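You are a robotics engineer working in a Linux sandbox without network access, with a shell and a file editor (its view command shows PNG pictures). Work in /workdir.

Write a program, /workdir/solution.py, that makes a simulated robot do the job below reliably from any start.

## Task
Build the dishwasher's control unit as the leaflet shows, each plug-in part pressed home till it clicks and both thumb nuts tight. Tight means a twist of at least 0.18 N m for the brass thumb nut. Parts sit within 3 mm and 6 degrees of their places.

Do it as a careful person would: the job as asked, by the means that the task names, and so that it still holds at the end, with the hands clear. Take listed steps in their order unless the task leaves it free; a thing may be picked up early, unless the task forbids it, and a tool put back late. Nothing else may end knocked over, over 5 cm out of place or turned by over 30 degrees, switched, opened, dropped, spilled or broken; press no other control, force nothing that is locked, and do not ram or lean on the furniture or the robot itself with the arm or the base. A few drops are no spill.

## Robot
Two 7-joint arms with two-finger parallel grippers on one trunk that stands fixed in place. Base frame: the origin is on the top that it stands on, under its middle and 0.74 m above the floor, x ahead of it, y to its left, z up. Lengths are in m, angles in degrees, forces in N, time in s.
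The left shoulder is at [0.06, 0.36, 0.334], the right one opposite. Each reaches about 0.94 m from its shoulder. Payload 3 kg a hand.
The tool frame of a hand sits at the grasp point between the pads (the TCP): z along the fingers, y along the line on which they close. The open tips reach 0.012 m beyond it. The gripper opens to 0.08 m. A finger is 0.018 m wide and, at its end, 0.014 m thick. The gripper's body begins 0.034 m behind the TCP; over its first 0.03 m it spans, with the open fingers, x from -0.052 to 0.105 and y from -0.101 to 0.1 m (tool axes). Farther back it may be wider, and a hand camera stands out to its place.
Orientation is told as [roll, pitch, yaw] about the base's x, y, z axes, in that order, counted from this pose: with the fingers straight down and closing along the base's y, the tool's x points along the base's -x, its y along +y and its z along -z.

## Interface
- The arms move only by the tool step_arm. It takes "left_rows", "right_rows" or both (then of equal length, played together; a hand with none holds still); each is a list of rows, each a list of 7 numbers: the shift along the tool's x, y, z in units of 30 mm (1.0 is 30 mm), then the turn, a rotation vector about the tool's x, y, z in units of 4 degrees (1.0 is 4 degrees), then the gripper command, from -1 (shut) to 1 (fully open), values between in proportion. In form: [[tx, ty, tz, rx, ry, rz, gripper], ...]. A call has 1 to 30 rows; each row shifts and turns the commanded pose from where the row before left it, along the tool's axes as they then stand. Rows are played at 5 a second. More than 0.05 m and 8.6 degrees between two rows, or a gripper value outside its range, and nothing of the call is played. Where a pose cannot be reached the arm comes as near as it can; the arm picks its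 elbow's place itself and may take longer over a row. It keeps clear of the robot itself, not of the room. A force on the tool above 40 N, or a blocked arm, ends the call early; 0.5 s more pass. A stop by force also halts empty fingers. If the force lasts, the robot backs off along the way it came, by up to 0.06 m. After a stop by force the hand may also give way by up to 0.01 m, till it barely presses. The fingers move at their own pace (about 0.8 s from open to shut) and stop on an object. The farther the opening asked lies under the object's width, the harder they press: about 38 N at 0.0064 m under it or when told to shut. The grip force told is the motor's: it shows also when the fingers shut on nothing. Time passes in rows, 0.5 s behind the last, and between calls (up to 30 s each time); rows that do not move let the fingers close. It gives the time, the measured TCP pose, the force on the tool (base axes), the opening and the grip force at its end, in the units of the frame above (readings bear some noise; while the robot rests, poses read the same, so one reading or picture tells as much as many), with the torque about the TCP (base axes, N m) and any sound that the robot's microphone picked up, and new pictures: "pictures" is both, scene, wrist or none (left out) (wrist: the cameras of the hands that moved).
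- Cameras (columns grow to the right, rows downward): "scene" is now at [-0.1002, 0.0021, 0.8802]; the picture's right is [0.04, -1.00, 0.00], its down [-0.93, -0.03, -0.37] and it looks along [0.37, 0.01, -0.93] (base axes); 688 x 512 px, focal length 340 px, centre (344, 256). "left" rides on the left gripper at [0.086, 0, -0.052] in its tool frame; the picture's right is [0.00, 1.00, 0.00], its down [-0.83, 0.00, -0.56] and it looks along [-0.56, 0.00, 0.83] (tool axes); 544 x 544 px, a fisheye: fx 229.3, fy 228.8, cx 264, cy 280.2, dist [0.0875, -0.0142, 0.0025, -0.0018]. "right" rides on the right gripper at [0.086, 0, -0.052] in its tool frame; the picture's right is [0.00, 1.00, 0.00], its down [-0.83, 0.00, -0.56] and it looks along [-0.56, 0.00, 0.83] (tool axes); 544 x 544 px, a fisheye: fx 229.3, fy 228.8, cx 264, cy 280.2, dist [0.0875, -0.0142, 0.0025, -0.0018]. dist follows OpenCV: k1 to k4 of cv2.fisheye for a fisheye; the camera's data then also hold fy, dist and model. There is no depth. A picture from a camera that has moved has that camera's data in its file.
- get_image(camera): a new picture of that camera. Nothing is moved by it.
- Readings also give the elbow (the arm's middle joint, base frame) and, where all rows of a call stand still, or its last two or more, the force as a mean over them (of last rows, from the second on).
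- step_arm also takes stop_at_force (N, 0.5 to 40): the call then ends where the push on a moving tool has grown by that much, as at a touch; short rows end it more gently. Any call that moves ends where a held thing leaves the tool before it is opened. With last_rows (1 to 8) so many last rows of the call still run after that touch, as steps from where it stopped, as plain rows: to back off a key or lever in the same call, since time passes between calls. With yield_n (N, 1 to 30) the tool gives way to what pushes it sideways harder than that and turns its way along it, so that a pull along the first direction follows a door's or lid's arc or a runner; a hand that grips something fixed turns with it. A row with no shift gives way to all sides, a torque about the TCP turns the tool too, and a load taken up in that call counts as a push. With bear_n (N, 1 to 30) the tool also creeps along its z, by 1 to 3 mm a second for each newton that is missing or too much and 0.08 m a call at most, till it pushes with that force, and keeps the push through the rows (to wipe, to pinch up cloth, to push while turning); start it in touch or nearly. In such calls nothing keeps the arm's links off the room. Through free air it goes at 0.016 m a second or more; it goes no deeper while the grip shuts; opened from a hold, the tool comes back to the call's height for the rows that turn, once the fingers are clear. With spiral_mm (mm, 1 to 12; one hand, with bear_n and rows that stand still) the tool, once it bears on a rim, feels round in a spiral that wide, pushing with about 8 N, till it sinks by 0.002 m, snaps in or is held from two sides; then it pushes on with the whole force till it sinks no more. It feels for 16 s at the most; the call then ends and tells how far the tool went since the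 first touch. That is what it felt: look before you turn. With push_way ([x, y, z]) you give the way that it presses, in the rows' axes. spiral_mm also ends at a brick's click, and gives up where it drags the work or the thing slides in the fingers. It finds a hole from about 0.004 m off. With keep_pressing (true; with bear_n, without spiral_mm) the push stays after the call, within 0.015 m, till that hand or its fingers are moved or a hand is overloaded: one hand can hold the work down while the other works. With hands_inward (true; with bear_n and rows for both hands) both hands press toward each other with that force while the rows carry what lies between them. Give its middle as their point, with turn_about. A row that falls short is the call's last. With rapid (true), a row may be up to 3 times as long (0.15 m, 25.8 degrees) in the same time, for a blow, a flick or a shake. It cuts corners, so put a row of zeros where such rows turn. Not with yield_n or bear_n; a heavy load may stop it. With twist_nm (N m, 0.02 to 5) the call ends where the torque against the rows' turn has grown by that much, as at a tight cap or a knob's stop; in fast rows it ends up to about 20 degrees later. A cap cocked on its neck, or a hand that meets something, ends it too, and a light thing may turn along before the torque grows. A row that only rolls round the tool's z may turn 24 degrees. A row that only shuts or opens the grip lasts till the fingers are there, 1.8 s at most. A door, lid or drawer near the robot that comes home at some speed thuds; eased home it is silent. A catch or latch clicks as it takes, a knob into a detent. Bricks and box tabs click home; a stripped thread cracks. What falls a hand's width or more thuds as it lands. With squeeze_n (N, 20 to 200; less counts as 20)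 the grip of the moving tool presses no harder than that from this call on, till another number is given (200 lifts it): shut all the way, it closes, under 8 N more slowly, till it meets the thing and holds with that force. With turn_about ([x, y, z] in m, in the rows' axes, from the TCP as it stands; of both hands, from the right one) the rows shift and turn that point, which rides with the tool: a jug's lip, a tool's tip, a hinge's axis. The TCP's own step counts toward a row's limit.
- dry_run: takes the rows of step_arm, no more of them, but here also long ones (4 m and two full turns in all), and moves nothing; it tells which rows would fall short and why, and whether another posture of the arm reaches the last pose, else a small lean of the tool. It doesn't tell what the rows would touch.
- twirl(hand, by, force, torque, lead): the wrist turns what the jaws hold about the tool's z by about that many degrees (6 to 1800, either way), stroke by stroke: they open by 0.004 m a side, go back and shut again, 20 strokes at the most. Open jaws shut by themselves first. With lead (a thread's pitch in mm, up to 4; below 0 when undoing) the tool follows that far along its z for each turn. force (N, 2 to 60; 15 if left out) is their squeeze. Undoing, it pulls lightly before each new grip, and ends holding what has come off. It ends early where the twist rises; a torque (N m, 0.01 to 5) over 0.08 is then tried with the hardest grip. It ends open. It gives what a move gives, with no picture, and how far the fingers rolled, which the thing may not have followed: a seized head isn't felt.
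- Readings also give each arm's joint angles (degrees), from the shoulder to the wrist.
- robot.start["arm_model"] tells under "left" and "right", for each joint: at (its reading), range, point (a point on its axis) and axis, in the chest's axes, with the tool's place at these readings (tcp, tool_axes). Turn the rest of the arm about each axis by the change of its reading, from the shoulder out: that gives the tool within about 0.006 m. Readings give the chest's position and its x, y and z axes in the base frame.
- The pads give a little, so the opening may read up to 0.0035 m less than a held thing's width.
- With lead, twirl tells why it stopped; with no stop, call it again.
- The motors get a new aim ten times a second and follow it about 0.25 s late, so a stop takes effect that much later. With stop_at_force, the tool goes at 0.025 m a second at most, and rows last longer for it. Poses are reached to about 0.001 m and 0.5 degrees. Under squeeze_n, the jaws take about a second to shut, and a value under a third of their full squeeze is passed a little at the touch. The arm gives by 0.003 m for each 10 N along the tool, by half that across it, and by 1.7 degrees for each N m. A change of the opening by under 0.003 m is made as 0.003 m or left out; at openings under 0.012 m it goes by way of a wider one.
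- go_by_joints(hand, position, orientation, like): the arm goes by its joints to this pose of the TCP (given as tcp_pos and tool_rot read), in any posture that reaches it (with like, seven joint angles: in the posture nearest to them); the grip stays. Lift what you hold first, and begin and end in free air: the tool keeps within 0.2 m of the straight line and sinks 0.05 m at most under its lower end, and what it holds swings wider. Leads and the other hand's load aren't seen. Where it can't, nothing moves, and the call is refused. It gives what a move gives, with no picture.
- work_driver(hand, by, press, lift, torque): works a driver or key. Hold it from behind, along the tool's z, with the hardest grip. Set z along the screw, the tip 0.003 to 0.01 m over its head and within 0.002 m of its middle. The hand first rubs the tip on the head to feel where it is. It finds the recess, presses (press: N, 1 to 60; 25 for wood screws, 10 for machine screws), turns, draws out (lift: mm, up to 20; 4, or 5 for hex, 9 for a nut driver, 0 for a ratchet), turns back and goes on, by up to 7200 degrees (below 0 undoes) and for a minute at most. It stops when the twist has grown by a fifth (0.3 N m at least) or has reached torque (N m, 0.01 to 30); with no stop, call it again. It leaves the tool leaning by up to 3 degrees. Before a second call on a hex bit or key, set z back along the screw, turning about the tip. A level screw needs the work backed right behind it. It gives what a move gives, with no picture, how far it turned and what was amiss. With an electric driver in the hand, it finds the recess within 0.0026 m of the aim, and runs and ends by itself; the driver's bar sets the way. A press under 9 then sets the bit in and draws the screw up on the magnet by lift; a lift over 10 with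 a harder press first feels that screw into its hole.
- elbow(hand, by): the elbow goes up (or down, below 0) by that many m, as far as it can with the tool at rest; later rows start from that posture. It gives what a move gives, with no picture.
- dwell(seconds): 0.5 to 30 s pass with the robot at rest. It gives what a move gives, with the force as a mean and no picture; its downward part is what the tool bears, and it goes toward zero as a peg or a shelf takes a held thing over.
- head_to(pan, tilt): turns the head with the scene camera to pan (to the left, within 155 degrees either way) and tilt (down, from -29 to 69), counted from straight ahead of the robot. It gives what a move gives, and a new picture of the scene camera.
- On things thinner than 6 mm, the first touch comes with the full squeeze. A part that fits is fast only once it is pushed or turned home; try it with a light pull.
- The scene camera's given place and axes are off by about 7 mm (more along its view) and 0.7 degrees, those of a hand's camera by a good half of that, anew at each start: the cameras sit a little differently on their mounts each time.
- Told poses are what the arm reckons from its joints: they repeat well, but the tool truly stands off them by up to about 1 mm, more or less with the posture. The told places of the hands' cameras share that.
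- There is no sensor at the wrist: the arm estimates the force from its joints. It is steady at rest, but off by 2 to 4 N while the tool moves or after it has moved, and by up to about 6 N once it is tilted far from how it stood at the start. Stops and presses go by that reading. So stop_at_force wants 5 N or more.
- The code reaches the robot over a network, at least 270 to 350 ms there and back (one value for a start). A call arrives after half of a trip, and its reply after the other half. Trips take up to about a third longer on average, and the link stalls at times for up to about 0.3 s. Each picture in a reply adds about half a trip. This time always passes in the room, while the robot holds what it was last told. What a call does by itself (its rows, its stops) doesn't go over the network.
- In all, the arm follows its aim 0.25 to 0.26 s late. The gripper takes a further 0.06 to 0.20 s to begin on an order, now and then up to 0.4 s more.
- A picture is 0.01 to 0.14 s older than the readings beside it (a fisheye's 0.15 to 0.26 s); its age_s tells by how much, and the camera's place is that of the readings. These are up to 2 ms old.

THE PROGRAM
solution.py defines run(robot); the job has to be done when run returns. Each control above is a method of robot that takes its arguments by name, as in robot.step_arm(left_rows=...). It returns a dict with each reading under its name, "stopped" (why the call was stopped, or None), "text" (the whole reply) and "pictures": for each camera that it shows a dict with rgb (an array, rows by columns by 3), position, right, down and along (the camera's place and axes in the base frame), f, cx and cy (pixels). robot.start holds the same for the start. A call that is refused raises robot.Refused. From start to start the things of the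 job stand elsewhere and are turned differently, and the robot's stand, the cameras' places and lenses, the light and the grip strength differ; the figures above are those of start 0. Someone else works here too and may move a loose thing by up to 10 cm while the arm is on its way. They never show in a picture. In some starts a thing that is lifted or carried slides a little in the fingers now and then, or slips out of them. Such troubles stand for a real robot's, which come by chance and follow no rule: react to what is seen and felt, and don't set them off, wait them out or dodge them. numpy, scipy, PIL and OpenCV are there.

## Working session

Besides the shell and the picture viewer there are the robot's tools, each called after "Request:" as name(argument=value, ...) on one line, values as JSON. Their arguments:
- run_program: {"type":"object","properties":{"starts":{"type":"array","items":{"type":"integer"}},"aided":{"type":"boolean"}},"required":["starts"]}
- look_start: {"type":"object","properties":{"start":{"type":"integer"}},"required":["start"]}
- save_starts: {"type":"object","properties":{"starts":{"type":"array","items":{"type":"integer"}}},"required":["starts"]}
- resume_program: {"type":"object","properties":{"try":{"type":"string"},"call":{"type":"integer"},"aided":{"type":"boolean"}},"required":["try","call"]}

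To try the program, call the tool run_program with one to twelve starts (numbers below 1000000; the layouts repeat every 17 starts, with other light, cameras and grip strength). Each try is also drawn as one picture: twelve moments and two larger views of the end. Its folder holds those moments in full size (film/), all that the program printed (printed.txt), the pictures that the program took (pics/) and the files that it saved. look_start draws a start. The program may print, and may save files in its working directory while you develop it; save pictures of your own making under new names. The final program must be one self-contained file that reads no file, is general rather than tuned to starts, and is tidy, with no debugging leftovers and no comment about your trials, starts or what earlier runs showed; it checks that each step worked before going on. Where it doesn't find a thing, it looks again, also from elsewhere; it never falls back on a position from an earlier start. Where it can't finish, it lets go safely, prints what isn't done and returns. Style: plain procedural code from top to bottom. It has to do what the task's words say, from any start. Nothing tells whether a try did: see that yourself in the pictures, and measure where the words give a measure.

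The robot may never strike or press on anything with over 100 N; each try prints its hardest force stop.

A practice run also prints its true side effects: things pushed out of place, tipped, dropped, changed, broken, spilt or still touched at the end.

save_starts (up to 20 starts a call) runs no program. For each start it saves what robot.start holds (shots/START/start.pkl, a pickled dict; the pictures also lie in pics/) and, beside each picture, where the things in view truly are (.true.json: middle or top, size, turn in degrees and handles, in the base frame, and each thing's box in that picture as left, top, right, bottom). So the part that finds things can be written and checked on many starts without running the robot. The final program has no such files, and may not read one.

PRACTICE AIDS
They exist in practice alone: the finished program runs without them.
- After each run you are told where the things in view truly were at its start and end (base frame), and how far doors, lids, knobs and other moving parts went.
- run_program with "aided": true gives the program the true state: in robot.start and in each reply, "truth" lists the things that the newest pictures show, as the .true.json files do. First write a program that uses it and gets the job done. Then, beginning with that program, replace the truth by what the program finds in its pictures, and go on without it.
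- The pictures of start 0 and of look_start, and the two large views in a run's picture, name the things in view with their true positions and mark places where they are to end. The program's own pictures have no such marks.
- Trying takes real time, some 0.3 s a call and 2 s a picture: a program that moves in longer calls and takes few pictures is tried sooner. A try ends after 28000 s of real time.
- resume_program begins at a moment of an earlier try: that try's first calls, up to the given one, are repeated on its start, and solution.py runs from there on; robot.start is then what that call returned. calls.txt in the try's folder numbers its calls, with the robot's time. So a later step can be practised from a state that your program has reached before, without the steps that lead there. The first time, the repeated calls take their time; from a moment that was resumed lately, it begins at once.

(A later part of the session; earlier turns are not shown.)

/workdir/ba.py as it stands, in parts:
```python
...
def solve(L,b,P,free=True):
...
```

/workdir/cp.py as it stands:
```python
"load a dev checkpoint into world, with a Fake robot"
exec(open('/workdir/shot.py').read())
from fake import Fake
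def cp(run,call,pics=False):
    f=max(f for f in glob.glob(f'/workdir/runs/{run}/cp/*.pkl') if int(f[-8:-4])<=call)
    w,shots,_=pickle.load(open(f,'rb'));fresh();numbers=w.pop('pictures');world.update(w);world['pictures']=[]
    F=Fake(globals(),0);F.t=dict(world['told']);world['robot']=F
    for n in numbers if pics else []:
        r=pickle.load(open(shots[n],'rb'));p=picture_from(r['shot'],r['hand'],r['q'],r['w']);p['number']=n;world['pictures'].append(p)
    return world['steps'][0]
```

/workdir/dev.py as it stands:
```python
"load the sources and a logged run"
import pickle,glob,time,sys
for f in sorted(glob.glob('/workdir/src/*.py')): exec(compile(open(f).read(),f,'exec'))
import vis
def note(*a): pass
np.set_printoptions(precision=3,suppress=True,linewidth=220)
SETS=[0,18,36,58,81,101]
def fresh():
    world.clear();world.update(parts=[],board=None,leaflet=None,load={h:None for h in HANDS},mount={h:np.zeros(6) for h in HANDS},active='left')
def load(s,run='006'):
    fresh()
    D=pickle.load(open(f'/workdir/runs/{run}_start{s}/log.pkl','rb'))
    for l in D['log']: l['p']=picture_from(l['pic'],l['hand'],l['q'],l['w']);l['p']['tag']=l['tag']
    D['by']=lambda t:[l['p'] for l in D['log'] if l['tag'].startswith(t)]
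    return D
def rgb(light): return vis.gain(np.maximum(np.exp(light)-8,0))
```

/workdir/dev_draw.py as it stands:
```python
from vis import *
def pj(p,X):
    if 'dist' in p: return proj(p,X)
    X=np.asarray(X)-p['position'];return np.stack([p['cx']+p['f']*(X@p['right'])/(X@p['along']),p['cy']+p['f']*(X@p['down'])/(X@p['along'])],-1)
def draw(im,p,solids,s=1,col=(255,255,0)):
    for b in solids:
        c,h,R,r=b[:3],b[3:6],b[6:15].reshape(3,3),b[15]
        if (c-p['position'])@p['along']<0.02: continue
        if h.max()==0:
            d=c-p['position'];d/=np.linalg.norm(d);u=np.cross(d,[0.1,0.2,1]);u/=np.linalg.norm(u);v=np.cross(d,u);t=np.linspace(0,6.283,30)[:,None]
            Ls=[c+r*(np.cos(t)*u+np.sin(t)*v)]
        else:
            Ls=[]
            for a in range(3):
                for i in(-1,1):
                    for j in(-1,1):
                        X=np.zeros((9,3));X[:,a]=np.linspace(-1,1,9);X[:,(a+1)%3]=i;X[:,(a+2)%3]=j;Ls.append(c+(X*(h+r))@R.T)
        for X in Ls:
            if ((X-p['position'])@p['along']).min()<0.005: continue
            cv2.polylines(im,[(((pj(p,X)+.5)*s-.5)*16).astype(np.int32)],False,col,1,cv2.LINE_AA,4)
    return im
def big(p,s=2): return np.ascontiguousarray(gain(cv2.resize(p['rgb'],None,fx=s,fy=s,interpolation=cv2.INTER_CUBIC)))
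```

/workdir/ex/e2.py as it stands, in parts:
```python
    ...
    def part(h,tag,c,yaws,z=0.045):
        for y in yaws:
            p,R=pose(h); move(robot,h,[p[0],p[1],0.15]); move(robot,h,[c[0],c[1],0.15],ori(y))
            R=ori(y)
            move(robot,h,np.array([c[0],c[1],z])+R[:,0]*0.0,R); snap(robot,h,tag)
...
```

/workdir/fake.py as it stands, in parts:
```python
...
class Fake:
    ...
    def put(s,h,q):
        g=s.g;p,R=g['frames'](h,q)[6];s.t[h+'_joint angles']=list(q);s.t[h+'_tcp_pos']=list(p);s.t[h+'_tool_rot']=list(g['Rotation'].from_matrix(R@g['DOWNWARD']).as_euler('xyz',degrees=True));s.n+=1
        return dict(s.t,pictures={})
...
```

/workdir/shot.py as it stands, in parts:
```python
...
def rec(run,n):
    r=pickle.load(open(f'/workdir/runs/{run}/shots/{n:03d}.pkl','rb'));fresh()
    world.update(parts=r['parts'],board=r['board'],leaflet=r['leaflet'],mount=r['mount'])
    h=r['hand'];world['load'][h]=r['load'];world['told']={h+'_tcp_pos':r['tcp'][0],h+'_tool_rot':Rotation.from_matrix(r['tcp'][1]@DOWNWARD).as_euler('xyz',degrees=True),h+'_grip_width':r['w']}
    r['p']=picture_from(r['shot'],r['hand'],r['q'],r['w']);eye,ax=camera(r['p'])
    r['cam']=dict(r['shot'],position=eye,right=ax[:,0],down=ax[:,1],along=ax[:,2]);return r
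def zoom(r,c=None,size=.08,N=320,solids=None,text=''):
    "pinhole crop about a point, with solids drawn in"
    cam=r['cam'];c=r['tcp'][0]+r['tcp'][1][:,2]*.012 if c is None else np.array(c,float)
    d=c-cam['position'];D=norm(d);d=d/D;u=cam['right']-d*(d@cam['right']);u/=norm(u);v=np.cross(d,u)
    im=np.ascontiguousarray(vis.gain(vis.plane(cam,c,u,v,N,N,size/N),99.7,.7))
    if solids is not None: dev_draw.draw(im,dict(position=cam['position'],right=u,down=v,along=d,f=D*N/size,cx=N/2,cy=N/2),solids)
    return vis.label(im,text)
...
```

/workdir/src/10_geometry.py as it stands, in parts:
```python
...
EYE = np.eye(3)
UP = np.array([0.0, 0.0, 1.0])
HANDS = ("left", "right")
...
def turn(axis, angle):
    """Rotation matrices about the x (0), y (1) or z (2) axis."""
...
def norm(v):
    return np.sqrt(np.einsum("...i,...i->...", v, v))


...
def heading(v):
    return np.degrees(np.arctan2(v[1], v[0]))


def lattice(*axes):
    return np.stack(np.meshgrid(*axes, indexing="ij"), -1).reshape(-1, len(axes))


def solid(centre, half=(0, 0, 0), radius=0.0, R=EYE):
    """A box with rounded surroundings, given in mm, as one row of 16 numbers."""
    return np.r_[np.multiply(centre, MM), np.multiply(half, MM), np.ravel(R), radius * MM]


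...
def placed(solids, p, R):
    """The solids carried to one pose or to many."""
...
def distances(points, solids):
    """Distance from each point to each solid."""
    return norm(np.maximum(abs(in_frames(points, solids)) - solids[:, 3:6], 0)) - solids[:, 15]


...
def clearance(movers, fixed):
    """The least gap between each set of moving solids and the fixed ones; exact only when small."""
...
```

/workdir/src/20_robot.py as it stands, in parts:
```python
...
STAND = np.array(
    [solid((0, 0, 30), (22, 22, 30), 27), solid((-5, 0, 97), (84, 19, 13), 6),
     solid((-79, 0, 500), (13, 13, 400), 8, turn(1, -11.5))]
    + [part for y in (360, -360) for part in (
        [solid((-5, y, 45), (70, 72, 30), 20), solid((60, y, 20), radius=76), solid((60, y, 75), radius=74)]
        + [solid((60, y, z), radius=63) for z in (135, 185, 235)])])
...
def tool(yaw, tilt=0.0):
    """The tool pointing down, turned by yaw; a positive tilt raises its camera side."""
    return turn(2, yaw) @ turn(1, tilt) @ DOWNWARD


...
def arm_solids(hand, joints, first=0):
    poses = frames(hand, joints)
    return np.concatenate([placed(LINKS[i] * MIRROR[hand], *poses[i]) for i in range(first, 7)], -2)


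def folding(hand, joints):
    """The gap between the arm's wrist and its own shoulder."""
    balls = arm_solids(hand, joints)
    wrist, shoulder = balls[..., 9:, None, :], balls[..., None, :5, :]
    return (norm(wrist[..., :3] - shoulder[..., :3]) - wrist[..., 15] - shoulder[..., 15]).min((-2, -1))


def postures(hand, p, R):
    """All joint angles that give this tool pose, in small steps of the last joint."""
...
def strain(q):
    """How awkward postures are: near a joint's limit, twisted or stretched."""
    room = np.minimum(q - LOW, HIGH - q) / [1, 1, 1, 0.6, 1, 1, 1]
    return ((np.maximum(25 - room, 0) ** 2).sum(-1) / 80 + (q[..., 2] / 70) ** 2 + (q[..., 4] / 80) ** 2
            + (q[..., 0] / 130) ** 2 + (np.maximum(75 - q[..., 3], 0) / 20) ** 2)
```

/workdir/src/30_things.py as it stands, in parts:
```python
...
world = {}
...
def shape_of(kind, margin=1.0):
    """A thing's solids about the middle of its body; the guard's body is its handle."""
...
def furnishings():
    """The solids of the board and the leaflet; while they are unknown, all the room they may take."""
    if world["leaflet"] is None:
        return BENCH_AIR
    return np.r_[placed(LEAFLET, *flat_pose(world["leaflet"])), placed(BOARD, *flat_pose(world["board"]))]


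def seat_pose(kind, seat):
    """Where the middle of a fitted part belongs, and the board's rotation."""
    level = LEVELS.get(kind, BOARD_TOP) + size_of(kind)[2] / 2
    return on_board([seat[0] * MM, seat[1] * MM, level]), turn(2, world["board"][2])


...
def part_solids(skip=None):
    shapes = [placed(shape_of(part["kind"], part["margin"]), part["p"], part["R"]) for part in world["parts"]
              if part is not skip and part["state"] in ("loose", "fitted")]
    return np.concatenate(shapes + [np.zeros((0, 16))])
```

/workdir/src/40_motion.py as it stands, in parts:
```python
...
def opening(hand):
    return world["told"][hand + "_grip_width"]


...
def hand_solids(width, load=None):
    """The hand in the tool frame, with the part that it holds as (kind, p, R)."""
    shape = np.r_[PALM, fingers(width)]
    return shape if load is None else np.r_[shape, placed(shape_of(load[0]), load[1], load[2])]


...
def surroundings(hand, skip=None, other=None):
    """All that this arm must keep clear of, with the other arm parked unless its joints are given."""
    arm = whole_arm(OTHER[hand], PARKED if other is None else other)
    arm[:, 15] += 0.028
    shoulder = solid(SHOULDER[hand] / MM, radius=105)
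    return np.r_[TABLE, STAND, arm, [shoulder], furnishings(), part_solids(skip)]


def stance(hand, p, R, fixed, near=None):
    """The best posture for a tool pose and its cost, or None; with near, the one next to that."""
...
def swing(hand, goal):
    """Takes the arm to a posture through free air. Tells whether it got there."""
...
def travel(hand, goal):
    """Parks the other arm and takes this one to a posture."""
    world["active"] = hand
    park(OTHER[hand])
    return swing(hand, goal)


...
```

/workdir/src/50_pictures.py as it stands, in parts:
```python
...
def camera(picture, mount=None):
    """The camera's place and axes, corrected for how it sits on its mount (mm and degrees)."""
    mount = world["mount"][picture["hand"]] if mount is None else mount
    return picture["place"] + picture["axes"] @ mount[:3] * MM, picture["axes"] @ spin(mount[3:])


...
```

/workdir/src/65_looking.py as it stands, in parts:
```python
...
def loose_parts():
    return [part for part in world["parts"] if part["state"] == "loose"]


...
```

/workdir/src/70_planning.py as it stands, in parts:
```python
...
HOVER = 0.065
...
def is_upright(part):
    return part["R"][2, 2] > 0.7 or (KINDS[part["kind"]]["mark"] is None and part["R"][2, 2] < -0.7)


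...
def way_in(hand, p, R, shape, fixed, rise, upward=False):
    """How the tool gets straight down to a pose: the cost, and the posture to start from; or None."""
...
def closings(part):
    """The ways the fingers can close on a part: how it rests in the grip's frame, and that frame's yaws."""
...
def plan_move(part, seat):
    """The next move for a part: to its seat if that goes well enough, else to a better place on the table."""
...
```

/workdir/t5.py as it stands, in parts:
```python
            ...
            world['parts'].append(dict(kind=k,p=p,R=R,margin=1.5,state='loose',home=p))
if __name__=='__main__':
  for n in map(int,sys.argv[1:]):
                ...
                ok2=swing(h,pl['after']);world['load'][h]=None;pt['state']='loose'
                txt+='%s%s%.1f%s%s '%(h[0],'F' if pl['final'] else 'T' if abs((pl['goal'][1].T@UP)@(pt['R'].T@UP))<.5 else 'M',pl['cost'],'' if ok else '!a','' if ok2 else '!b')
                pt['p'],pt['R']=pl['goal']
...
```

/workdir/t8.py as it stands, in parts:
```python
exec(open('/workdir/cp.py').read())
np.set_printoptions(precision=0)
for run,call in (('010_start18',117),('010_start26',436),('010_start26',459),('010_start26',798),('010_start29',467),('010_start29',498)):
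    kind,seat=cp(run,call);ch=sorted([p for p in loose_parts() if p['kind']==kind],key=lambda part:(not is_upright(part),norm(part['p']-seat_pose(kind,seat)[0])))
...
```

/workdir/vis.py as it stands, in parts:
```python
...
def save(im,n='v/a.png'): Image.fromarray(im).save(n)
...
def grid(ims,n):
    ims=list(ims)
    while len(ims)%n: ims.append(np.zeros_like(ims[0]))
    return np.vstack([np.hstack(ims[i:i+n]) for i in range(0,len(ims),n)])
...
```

```bash
cd /workdir && cat > t10.py <<'E'
"plan the whole job offline from the first checkpoint of each layout: t10.py N[:seed] ..."
exec(open('/workdir/cp.py').read())
import json,copy
RUNS={0:'007_start0',1:'010_start18',3:'010_start20',7:'010_start24',9:'010_start26',12:'010_start29',**{n:f'012_start{n}' for n in (2,4,5,6,8,10)},**{n:f'013_start{n}' for n in (11,13,14,15,16)}}
def setup(n,seed=0):
    run=RUNS[n];cp(run,min(int(f[-8:-4]) for f in glob.glob(f'/workdir/runs/{run}/cp/*.pkl')))
    T=sum([json.load(open(p))['things'] for p in glob.glob(f'/workdir/shots/{n}/pics/*.true.json')],[]);rng=np.random.default_rng(seed)
    for pt in world['parts']:
        assert pt['state']=='loose',pt
        if abs(pt['R'][2,2])<.5:
            x=min(T,key=lambda x:norm(np.array(x['centre'])-pt['p']))
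            top=turn(2,x['yaw'])@[1 if 'jumper' in pt['kind'] else -1,0,0]
            if (rng.random()<.5) if seed else pt['R'][:,2]@top<0: pt['R']=pt['R']@turn(1,180)
        pt.update(top_known=True,margin=1.5)
    if seed:
        for pt in world['parts']:
            for _ in range(20 if pt['kind']!='guard' and rng.random()<.4 else 0):
                p=pt['p']+turn(2,rng.uniform(0,360))@[rng.uniform(.04,.1),0,0];R=turn(2,rng.uniform(-40,40))@pt['R']
                if clearance(placed(shape_of(pt['kind']),p,R),np.r_[STAND,furnishings(),part_solids(pt)])>.022: pt.update(p=p,R=R);break
def fake_move(pt,pl):
    h=pl['hand'];F=world['robot']
    ok=travel(h,pl['before']);F.put(h,pl['before']);world['told'].update(F.t);pt['state']='held';world['load'][h]=pl['load'];F.t[h+'_grip_width']=world['told'][h+'_grip_width']=pl['width']
    ok2=swing(h,pl['after']);F.put(h,pl['after']);world['told'].update(F.t);world['load'][h]=None;pt['state']='loose'
    txt='%s%s%.1f%s%s '%(h[0],'F' if pl['final'] else 'T' if abs((pl['goal'][1].T@UP)@(pt['R'].T@UP))<.5 else 'M',pl['cost'],'' if ok else '!a','' if ok2 else '!b')
    pt['p'],pt['R']=pl['goal'];return txt
def whole(n,seed=0,until=None):
    setup(n,seed);t=time.time();out=[];moves=0
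    for k,seat in world['steps']:
        pt=min((p for p in loose_parts() if p['kind']==k),key=lambda part:(not is_upright(part), norm(part["p"] - seat_pose(k, seat)[0])))
        if until:
            if (k,seat)==until or k==until: return pt,seat
            p,R=seat_pose(k,seat);pt.update(p=p,R=R,state='fitted',margin=.3);continue
        txt=k[:3]+':'
        for i in range(7):
            pl=plan_move(pt,seat) if i<6 else None
            if pl is None: txt+='FAIL(%.3f,%.3f)'%tuple(pt['p'][:2]);pt['p'],pt['R']=seat_pose(k,seat);break
            txt+=fake_move(pt,pl);moves+=1
            if pl['final']: break
        pt.update(state='fitted',margin=.3)
        if VERBOSE or '!' in txt or 'FAIL' in txt or i>2 or any(float(x[2:].split('!')[0])>7 for x in txt[4:].split()): out.append(txt.strip())
    print(f'{n}:{seed}',round(time.time()-t),'s',moves,'moves',' | '.join(out),flush=True)
VERBOSE=False
if __name__=='__main__':
    for a in sys.argv[1:]: whole(*map(int,a.split(':')))
E
cat > t11.py <<'E'
__name__='x';exec(open('t10.py').read())
def why(hand,p,R,fixed):
    q=postures(hand,p,R)
    if not len(q): return 'noIK'
    g=clearance(arm_solids(hand,q,2),fixed);f=folding(hand,q);i=np.minimum(g,f-.018).argmax()
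    A=arm_solids(hand,q[i],2);D=distances(A[:,:3],fixed)-A[:,15:]
    return 'n%d gap%.0f fold%.0f link%d obst%d st%.1f'%(len(q),g[i]*1e3,f[i]*1e3,*np.unravel_index(D.argmin(),D.shape),strain(q[i]))
pt,seat=whole(2,until='spacer');p,_=seat_pose('spacer',seat);print(p,len(STAND))
for h in HANDS:
    fixed=surroundings(h,pt)
    for yaw in range(0,360,30):
        for z in (.058,.15):
            R=tool(yaw);P=np.r_[p[:2],z];print(h,yaw,z,'hand %.0f'%(1e3*clearance(placed(hand_solids(.022),P,R),fixed)),why(h,P,R,fixed),end=' | ')
        print()
E
python3 t11.py
```

```text
[0.106 0.067 0.038] 15
left 0 0.058 hand 1 n63 gap36 fold134 link11 obst2 st12.1 | left 0 0.15 hand 29 n6 gap-16 fold64 link7 obst3 st12.4 | 
left 30 0.058 hand -13 n73 gap36 fold134 link11 obst2 st22.8 | left 30 0.15 hand 5 n14 gap-16 fold64 link7 obst3 st12.4 | 
left 60 0.058 hand -13 n77 gap36 fold134 link11 obst2 st12.1 | left 60 0.15 hand 33 n14 gap-16 fold64 link7 obst3 st12.4 | 
left 90 0.058 hand 4 n60 gap36 fold134 link11 obst2 st12.1 | left 90 0.15 hand 22 n8 gap6 fold-8 link6 obst46 st7.0 | 
left 120 0.058 hand -19 n70 gap36 fold129 link11 obst2 st9.4 | left 120 0.15 hand 10 n10 gap-16 fold64 link7 obst3 st17.4 | 
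left 150 0.058 hand -19 n77 gap23 fold135 link12 obst3 st24.5 | left 150 0.15 hand 31 n14 gap-16 fold64 link7 obst3 st12.4 | 
left 180 0.058 hand 1 n63 gap25 fold134 link12 obst3 st25.2 | left 180 0.15 hand 34 n14 gap-16 fold64 link7 obst3 st12.4 | 
left 210 0.058 hand -1 n57 gap36 fold134 link11 obst2 st11.5 | left 210 0.15 hand 40 n14 gap-16 fold64 link7 obst3 st5.8 | 
left 240 0.058 hand -5 n75 gap36 fold131 link11 obst2 st10.0 | left 240 0.15 hand 41 n14 gap-16 fold64 link7 obst3 st5.8 | 
left 270 0.058 hand 1 n55 gap36 fold135 link11 obst2 st24.5 | left 270 0.15 hand 22 n14 gap-16 fold64 link7 obst3 st12.4 | 
left 300 0.058 hand -19 n77 gap36 fold134 link11 obst2 st22.8 | left 300 0.15 hand 10 n14 gap-16 fold64 link7 obst3 st12.4 | 
left 330 0.058 hand -19 n77 gap36 fold134 link11 obst2 st12.9 | left 330 0.15 hand 31 n14 gap-16 fold64 link7 obst3 st5.8 | 
right 0 0.058 hand 1 n67 gap26 fold126 link7 obst3 st5.7 | right 0 0.15 hand 29 n41 gap44 fold109 link7 obst3 st6.8 | 
right 30 0.058 hand -13 n84 gap36 fold109 link11 obst2 st4.0 | right 30 0.15 hand 5 n51 gap64 fold101 link0 obst46 st2.2 | 
right 60 0.058 hand -13 n84 gap36 fold110 link11 obst2 st1.8 | right 60 0.15 hand 33 n51 gap64 fold101 link0 obst46 st2.2 | 
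right 90 0.058 hand 4 n84 gap36 fold109 link11 obst2 st2.2 | right 90 0.15 hand 22 n51 gap64 fold101 link0 obst46 st2.2 | 
right 120 0.058 hand -19 n84 gap36 fold110 link11 obst2 st1.8 | right 120 0.15 hand 10 n51 gap64 fold101 link0 obst46 st2.2 | 
right 150 0.058 hand -19 n84 gap36 fold108 link11 obst2 st8.2 | right 150 0.15 hand 31 n51 gap64 fold101 link0 obst46 st2.2 | 
right 180 0.058 hand 1 n84 gap36 fold110 link11 obst2 st1.8 | right 180 0.15 hand 34 n51 gap64 fold101 link0 obst46 st2.2 | 
right 210 0.058 hand -1 n84 gap36 fold108 link11 obst2 st8.2 | right 210 0.15 hand 40 n51 gap57 fold102 link12 obst3 st2.1 | 
right 240 0.058 hand -5 n82 gap23 fold123 link12 obst3 st0.9 | right 240 0.15 hand 41 n50 gap38 fold102 link12 obst3 st2.1 | 
right 270 0.058 hand 1 n52 gap25 fold118 link12 obst3 st1.1 | right 270 0.15 hand 22 n35 gap43 fold101 link12 obst3 st2.2 | 
right 300 0.058 hand -19 n57 gap36 fold111 link11 obst2 st1.6 | right 300 0.15 hand 10 n31 gap64 fold100 link0 obst46 st2.3 | 
right 330 0.058 hand -19 n51 gap36 fold109 link11 obst2 st3.4 | right 330 0.15 hand 31 n31 gap64 fold101 link0 obst46 st7.2 | 
```

```bash
cd /workdir && cat > t12.py <<'E'
exec(open('shot.py').read())
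run='012_start2';c=np.array([0.02,0,.09]);L=[]
for n in range(24):
    r=rec(run,n);eye,ax=camera(r['p']);d=c-eye;L.append((np.degrees(np.arccos(d@ax[:,2]/norm(d))),norm(d),n,eye))
L=[l for l in L if l[0]<50];L.sort(key=lambda l:l[1]);print([(round(a),round(d,2),n,e.round(2)) for a,d,n,e in L[:8]])
ims=[zoom(rec(run,l[2]),c,.32,420,STAND[:3] if i%2 else None,str(l[2])) for l in L[:3] for i in (0,1)]
vis.save(vis.grid([ims[0],ims[2],ims[4],ims[1],ims[3],ims[5]],3))
E
python3 t12.py; sed -n 1,60p vis.py | grep def
```

```text
[(24, np.float64(0.35), 11, array([ 0.13, -0.11,  0.4 ])), (24, np.float64(0.35), 4, array([0.12, 0.12, 0.4 ])), (25, np.float64(0.37), 5, array([-0.03,  0.21,  0.39])), (25, np.float64(0.37), 12, array([-0.03, -0.21,  0.39])), (48, np.float64(0.46), 9, array([ 0.35, -0.05,  0.4 ])), (48, np.float64(0.46), 2, array([0.35, 0.05, 0.4 ]))]
def proj(p,X):
def plane(p,o,u,v,W,H,s):
def gain(im,q=99.5,g=0.8):
def save(im,n='v/a.png'): Image.fromarray(im).save(n)
def pin(p,c,size=0.07,N=300,up=(0,0,1)):
def grid(ims,n):
def label(im,t):
def ticks(im,s,step=5,big=10,x0=0,y0=0):
```

View /workdir/v/a.png

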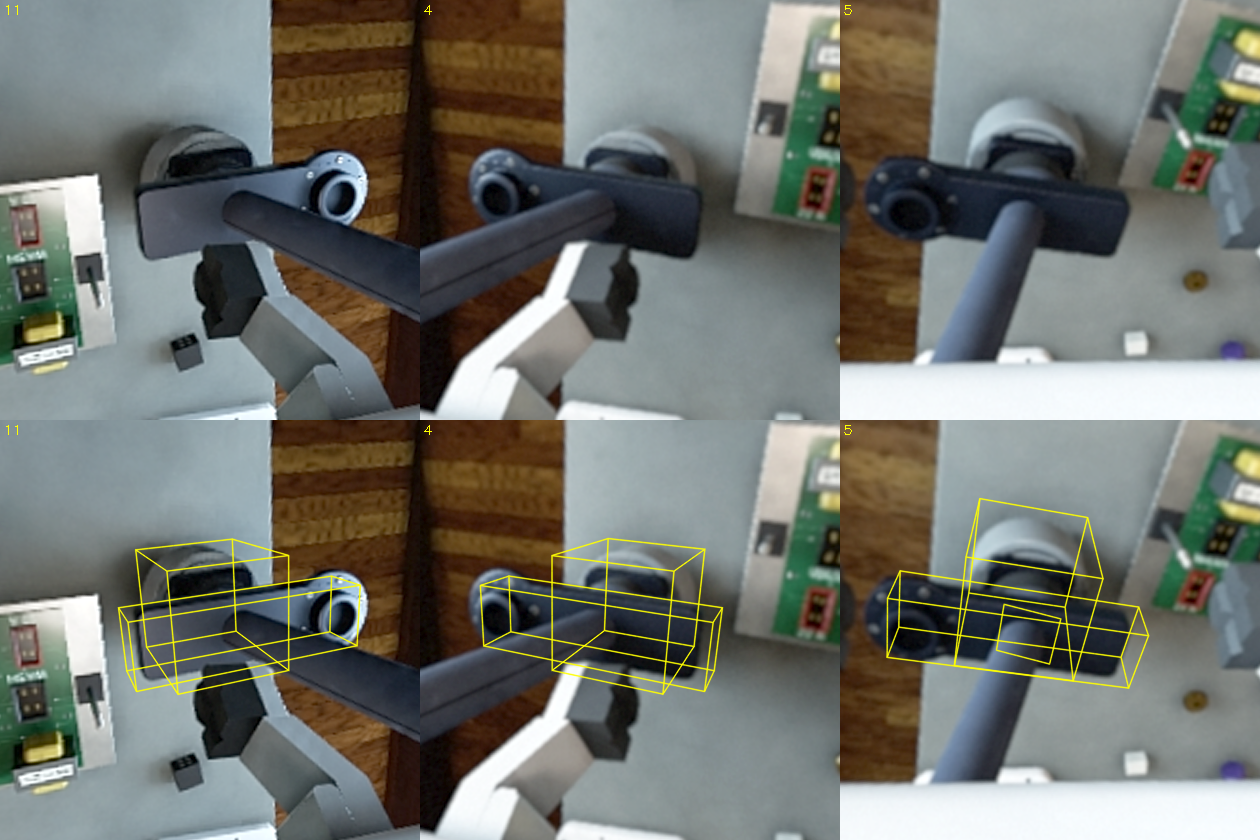

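```bash
cd /workdir && cat > t12.py <<'E'
exec(open('shot.py').read())
run='012_start2';c=np.array([0.02,0,.09]);N=420;size=.32
def ray(n,px):
    cam=rec(run,n)['cam'];d=c-cam['position'];D=norm(d);d=d/D;u=cam['right']-d*(d@cam['right']);u/=norm(u);v=np.cross(d,u)
    w=d*D+(u*(px[0]-N/2)+v*(px[1]-N/2))*size/N;return cam['position'],w/norm(w)
def tri(obs):
    R=[ray(n,px) for n,px in obs];A=sum(EYE-np.outer(w,w) for e,w in R);b=sum((EYE-np.outer(w,w))@e for e,w in R);X=np.linalg.solve(A,b)
    return (X*1000).round(1),[round(norm(np.cross(X-e,w))*1000,1) for e,w in R]
print('front +y corner',tri([(11,(135,188)),(4,(275,257)),(5,(276,257))]))
print('front -y corner',tri([(11,(143,259)),(4,(281,188)),(5,(291,203))]))
print('knob top',tri([(11,(340,203)),(4,(78,202)),(5,(66,217))]))
print('mast foot',tri([(11,(238,207)),(4,(183,206)),(5,(183,212))]))
ims=[zoom(rec(run,n),[.03,0,.08],.2,420,np.array([solid((-15,0,97),(87,24,4)),solid((0,0,25),(44,44,25))]),str(n)) for n in (9,2,12)]
vis.save(vis.grid(ims,3))
E
python3 t12.py
```

```text
front +y corner (array([ 76.5, -26.9,  99.9]), [np.float64(1.9), np.float64(3.5), np.float64(2.6)])
front -y corner (array([ 75.2,  25.7, 100.2]), [np.float64(1.8), np.float64(3.2), np.float64(2.2)])
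knob top (array([-77.9,   0.1, 120.5]), [np.float64(2.9), np.float64(1.3), np.float64(3.4)])
mast foot (array([-0.6, -0.1, 95.5]), [np.float64(0.5), np.float64(1.5), np.float64(1.1)])
```

View /workdir/v/a.png

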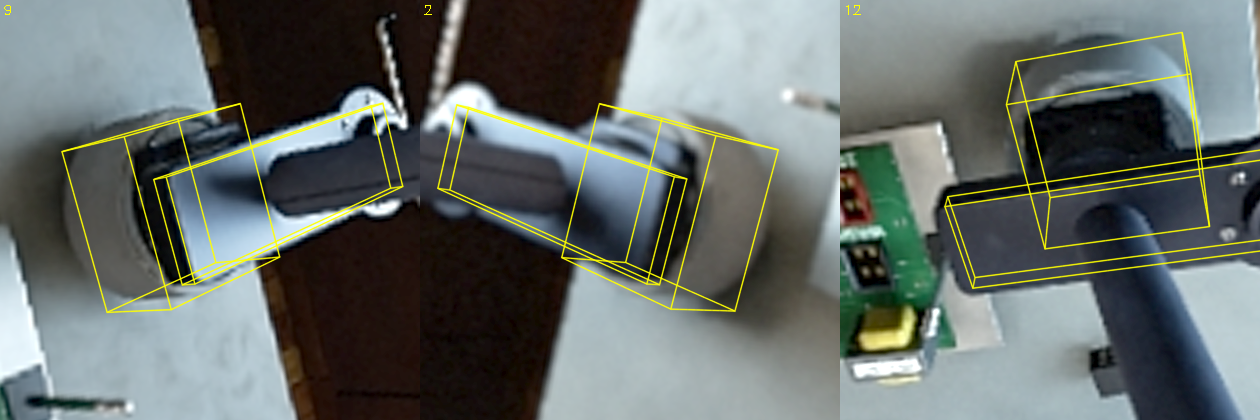

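```bash
cd /workdir && python3 - <<'E'
s=open('src/20_robot.py').read()
s=s.replace("""    [solid((0, 0, 30), (22, 22, 30), 27), solid((-5, 0, 97), (84, 19, 13), 6),
     solid((-79, 0, 500), (13, 13, 400), 8, turn(1, -11.5))]""","""    [solid((0, 0, 30), (20, 20, 30), 27), solid((-14, 0, 93), (89, 25, 5), 3), solid((-78, 0, 106), (12, 12, 4), 14),
     solid((-82, 0, 500), (13, 13, 400), 8, turn(1, -11.5))]""")
open('src/20_robot.py','w').write(s)
E
cat > t11.py <<'E'
__name__='x';exec(open('t10.py').read())
def why(hand,p,R,fixed):
    q=postures(hand,p,R)
    if not len(q): return 'noIK'
    g=clearance(arm_solids(hand,q,2),fixed);f=folding(hand,q);i=np.minimum(g,f-.018).argmax()
    A=arm_solids(hand,q[i],2);D=distances(A[:,:3],fixed)-A[:,15:]
    return 'g%.0f f%.0f l%d o%d s%.0f'%(g[i]*1e3,f[i]*1e3,*np.unravel_index(D.argmin(),D.shape),strain(q[i]))
for n,k in ((4,'white jumper'),(6,'capacitor'),(9,'blue jumper'),(16,'heater relay')):
    pt,seat=whole(n,until=k);print(n,k,pt['p'],pt['R'][:,2])
    for h in HANDS:
        fixed=surroundings(h,pt)
        for rest,yaws in closings(pt):
            yaw=yaws[0];o=''
            for tilt in (-33,-12,0,12,24,40,55):
                R=tool(yaw,tilt);P=np.r_[pt['p'][:2],max(.018,pt['p'][2]+.005)];S=placed(hand_solids(.04),P,R);c=clearance(S,fixed[1:])
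                o+=' | %d: '%tilt+('H%.0f o%d'%(c*1e3,1+np.argmin([clearance(S,f[None]) for f in fixed[1:]])) if c<0 else why(h,P,R,fixed)+'/'+why(h,P+.065*UP,R,fixed).split(' l')[0])
            print(h[0],round(yaw),o)
E
python3 t11.py
```

```text
4 white jumper [ 0.145 -0.224  0.007] [ 0.688 -0.725 -0.   ]
l -46  | -33: H-20 o11 | -12: H-20 o11 | 0: H-20 o11 | 12: H-20 o13 | 24: H-21 o13 | 40: H-22 o12 | 55: H-23 o12
l 134  | -33: H-21 o13 | -12: H-20 o13 | 0: H-20 o11 | 12: H-20 o11 | 24: H-20 o11 | 40: H-20 o11 | 55: H-14 o11
r -46  | -33: H-20 o11 | -12: H-20 o11 | 0: H-20 o11 | 12: H-20 o13 | 24: H-21 o13 | 40: H-22 o12 | 55: H-23 o12
r 134  | -33: H-21 o13 | -12: H-20 o13 | 0: H-20 o11 | 12: H-20 o11 | 24: H-20 o11 | 40: H-20 o11 | 55: H-14 o11
6 capacitor [ 0.17  -0.275  0.014] [-0.515  0.857  0.   ]
l -149  | -33: g64 f198 l11 o70 s1/g39 f198 | -12: g-2 f203 l9 o19 s6/g-31 f196 | 0: g-39 f207 l9 o19 s6/g-77 f206 | 12: H-4 o13 | 24: H-17 o13 | 40: H-29 o13 | 55: H-37 o13
l -59  | -33: H-30 o13 | -12: H-37 o13 | 0: H-38 o13 | 12: H-38 o13 | 24: H-38 o13 | 40: H-38 o13 | 55: H-35 o12
l 31  | -33: H-65 o12 | -12: H-52 o13 | 0: H-47 o13 | 12: H-26 o13 | 24: H-1 o14 | 40: g43 f197 l12 o66 s1/g64 f194 | 55: g15 f199 l12 o66 s1/g64 f194
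l 121  | -33: H-38 o13 | -12: H-38 o13 | 0: H-38 o13 | 12: H-37 o13 | 24: H-34 o13 | 40: H-28 o13 | 55: H-26 o11
r -149  | -33: g-2 f-20 l6 o47 s9/noIK | -12: g42 f77 l12 o14 s7/noIK | 0: g1 f38 l9 o47 s13/noIK | 12: H-4 o13 | 24: H-17 o13 | 40: H-29 o13 | 55: H-37 o13
r -59  | -33: H-30 o13 | -12: H-37 o13 | 0: H-38 o13 | 12: H-38 o13 | 24: H-38 o13 | 40: H-38 o13 | 55: H-35 o12
r 31  | -33: H-65 o12 | -12: H-52 o13 | 0: H-47 o13 | 12: H-26 o13 | 24: H-1 o14 | 40: g46 f74 l12 o70 s8/g11 f61 | 55: g24 f86 l12 o0 s1/g64 f84
r 121  | -33: H-38 o13 | -12: H-38 o13 | 0: H-38 o13 | 12: H-37 o13 | 24: H-34 o13 | 40: H-28 o13 | 55: H-26 o11
9 blue jumper [ 0.165 -0.221  0.007] [-0.695 -0.719 -0.   ]
l 226  | -33: g64 f170 l0 o47 s0/g61 f164 | -12: g31 f186 l9 o19 s9/g8 f175 | 0: g-9 f186 l9 o19 s1/g-38 f189 | 12: g-35 f194 l9 o19 s0/g-78 f199 | 24: g-38 f204 l9 o16 s1/g-93 f203 | 40: g-87 f217 l9 o15 s1/g-82 f216 | 55: H-9 o11
l 406  | -33: H-30 o12 | -12: H-19 o13 | 0: H-13 o13 | 12: g31 f187 l9 o19 s4/g8 f176 | 24: g64 f173 l0 o47 s1/g55 f167 | 40: g55 f170 l12 o0 s12/g64 f162 | 55: g19 f180 l9 o56 s1/g64 f167
r 226  | -33: g64 f75 l0 o47 s10/g16 f-9 | -12: g64 f109 l0 o47 s11/noIK | 0: g32 f58 l9 o47 s6/g13 f-1 | 12: noIK/noIK | 24: noIK/noIK | 40: noIK/noIK | 55: H-9 o11
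r 406  | -33: H-30 o12 | -12: H-19 o13 | 0: H-13 o13 | 12: g64 f106 l0 o47 s15/noIK | 24: g-3 f-17 l6 o47 s9/noIK | 40: g55 f89 l12 o0 s2/g61 f79 | 55: g19 f107 l9 o56 s0/g64 f99
16 heater relay [0.073 0.046 0.015] [0. 0. 1.]
l 30  | -33: H-48 o1 | -12: H-42 o1 | 0: H-22 o1 | 12: H-20 o4 | 24: H-14 o56 | 40: H-30 o56 | 55: H-26 o56
l 120  | -33: H-45 o1 | -12: H-39 o1 | 0: H-34 o1 | 12: H-39 o1 | 24: H-41 o1 | 40: H-40 o1 | 55: H-35 o1
l 210  | -33: H-24 o56 | -12: H-19 o2 | 0: H-21 o1 | 12: H-32 o1 | 24: H-44 o1 | 40: H-58 o1 | 55: H-58 o1
l 300  | -33: H-41 o1 | -12: H-39 o1 | 0: H-34 o1 | 12: H-39 o1 | 24: H-44 o1 | 40: H-45 o1 | 55: H-42 o1
r 30  | -33: H-48 o1 | -12: H-42 o1 | 0: H-22 o1 | 12: H-20 o4 | 24: H-14 o56 | 40: H-30 o56 | 55: H-26 o56
r 120  | -33: H-45 o1 | -12: H-39 o1 | 0: H-34 o1 | 12: H-39 o1 | 24: H-41 o1 | 40: H-40 o1 | 55: H-35 o1
r 210  | -33: H-24 o56 | -12: H-19 o2 | 0: H-21 o1 | 12: H-32 o1 | 24: H-44 o1 | 40: H-58 o1 | 55: H-58 o1
r 300  | -33: H-41 o1 | -12: H-39 o1 | 0: H-34 o1 | 12: H-39 o1 | 24: H-44 o1 | 40: H-45 o1 | 55: H-42 o1
```

```bash
cd /workdir && python3 - <<'E'
s=open('src/20_robot.py').read()
s=s.replace("""    [solid((0, 0, 30), (20, 20, 30), 27), solid((-14, 0, 93), (89, 25, 5), 3), solid((-78, 0, 106), (12, 12, 4), 14),
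     solid((-82, 0, 500), (13, 13, 400), 8, turn(1, -11.5))]""","""    [solid((0, 0, 26), (43, 17, 24), 2, turn(2, yaw)) for yaw in (0, 45, 90, 135)]
    + [solid((0, 0, 65), (26, 26, 15), 6), solid((-14, 0, 93), (89, 25, 5), 3), solid((-78, 0, 106), (12, 12, 4), 14),
       solid((-82, 0, 500), (13, 13, 400), 8, turn(1, -11.5))]""")
open('src/20_robot.py','w').write(s)
E
cat > t12.py <<'E'
exec(open('shot.py').read())
run='013_start16';c=np.array([0.04,0.03,.04]);L=[]
for n in range(24):
    r=rec(run,n);eye,ax=camera(r['p']);d=c-eye;L.append((np.degrees(np.arccos(d@ax[:,2]/norm(d))),norm(d),n,eye))
L=[l for l in L if l[0]<55];L.sort(key=lambda l:-(l[3][2]-c[2])/l[1]);print([(round(a),round(d,2),n) for a,d,n,e in L])
ims=[zoom(rec(run,l[2]),c,.26,400,STAND[[0,2,4,5]],str(l[2])) for l in L[-3:]]
vis.save(vis.grid(ims,3))
E
python3 t12.py
cat > t11b.py <<'E'
__name__='x';exec(open('t10.py').read())
pt,seat=whole(16,until='heater relay');print(pt['p'],heading(pt['R'][:,0]))
for h in HANDS:
    fixed=surroundings(h,pt)
    for yaw in range(0,360,10):
        o=''
        for tilt in (-33,-12,0,12,24,40,55,65):
            R=tool(yaw,tilt);best=-1
            for dx,z in lattice([-.008,0,.008],[.024,.03,.035]):
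                P=np.r_[pt['p'][:2],z]+turn(2,yaw)@[dx,0,0];S=placed(hand_solids(.048),P,R);c=clearance(S,fixed)
                if c>best: best,bp=c,P
            if best>0:
                w=way_in(h,bp,R,hand_solids(.048),fixed,HOVER);st=stance(h,bp,R,fixed)
                o+=' | %d: H%.0f %s %s'%(tilt,best*1e3,st and round(st[1],1),w and round(w[0],1))
        if o: print(h[0],yaw,o)
E
python3 t11b.py
```

```text
[(16, np.float64(0.38), 4), (21, np.float64(0.4), 11), (19, np.float64(0.4), 5), (25, np.float64(0.43), 12), (44, np.float64(0.3), 19), (43, np.float64(0.3), 14), (42, np.float64(0.48), 2), (42, np.float64(0.48), 9), (44, np.float64(0.5), 3), (47, np.float64(0.52), 10), (51, np.float64(0.27), 23), (51, np.float64(0.27), 18), (46, np.float64(0.29), 15), (49, np.float64(0.28), 16)]
[0.073 0.046 0.015] 29.999999999999996
l 0  | 24: H0 2.0 1.5
l 50  | 55: H1 2.8 2.6 | 65: H5 3.5 3.2
l 60  | 40: H2 4.0 None | 55: H11 3.7 3.2 | 65: H5 4.1 3.4
l 70  | 24: H2 3.9 3.0 | 40: H12 7.4 None | 55: H13 5.6 None | 65: H5 5.6 4.6
l 80  | 24: H11 4.6 3.5 | 40: H11 None None | 55: H11 11.3 None | 65: H5 None None
l 90  | 12: H1 3.2 3.9 | 24: H8 5.0 None | 40: H7 None None | 55: H7 None None | 65: H5 None None
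l 100  | 24: H0 4.8 None | 40: H4 None None | 55: H3 17.1 None | 65: H4 None None
l 110  | 55: H1 10.9 None | 65: H1 None None
l 250  | -33: H4 6.3 4.1
l 260  | -33: H5 11.0 None
l 270  | -33: H6 12.3 None
l 280  | -33: H3 12.6 None
r 0  | 24: H0 1.4 1.0
r 50  | 55: H1 0.6 0.3 | 65: H5 1.4 None
r 60  | 40: H2 0.3 0.2 | 55: H11 0.3 0.2 | 65: H5 1.3 None
r 70  | 24: H2 1.1 0.8 | 40: H12 0.4 None | 55: H13 0.3 None | 65: H5 1.3 None
r 80  | 24: H11 1.8 1.0 | 40: H11 0.5 None | 55: H11 1.9 None | 65: H5 None None
r 90  | 12: H1 2.8 1.6 | 24: H8 2.6 1.3 | 40: H7 0.4 None | 55: H7 None None | 65: H5 None None
r 100  | 24: H0 None None | 40: H4 1.1 None | 55: H3 2.5 None | 65: H4 None None
r 110  | 55: H1 1.2 None | 65: H1 None None
r 250  | -33: H4 0.3 0.2
r 260  | -33: H5 0.8 0.6
r 270  | -33: H6 1.2 0.8
r 280  | -33: H3 2.3 None
```

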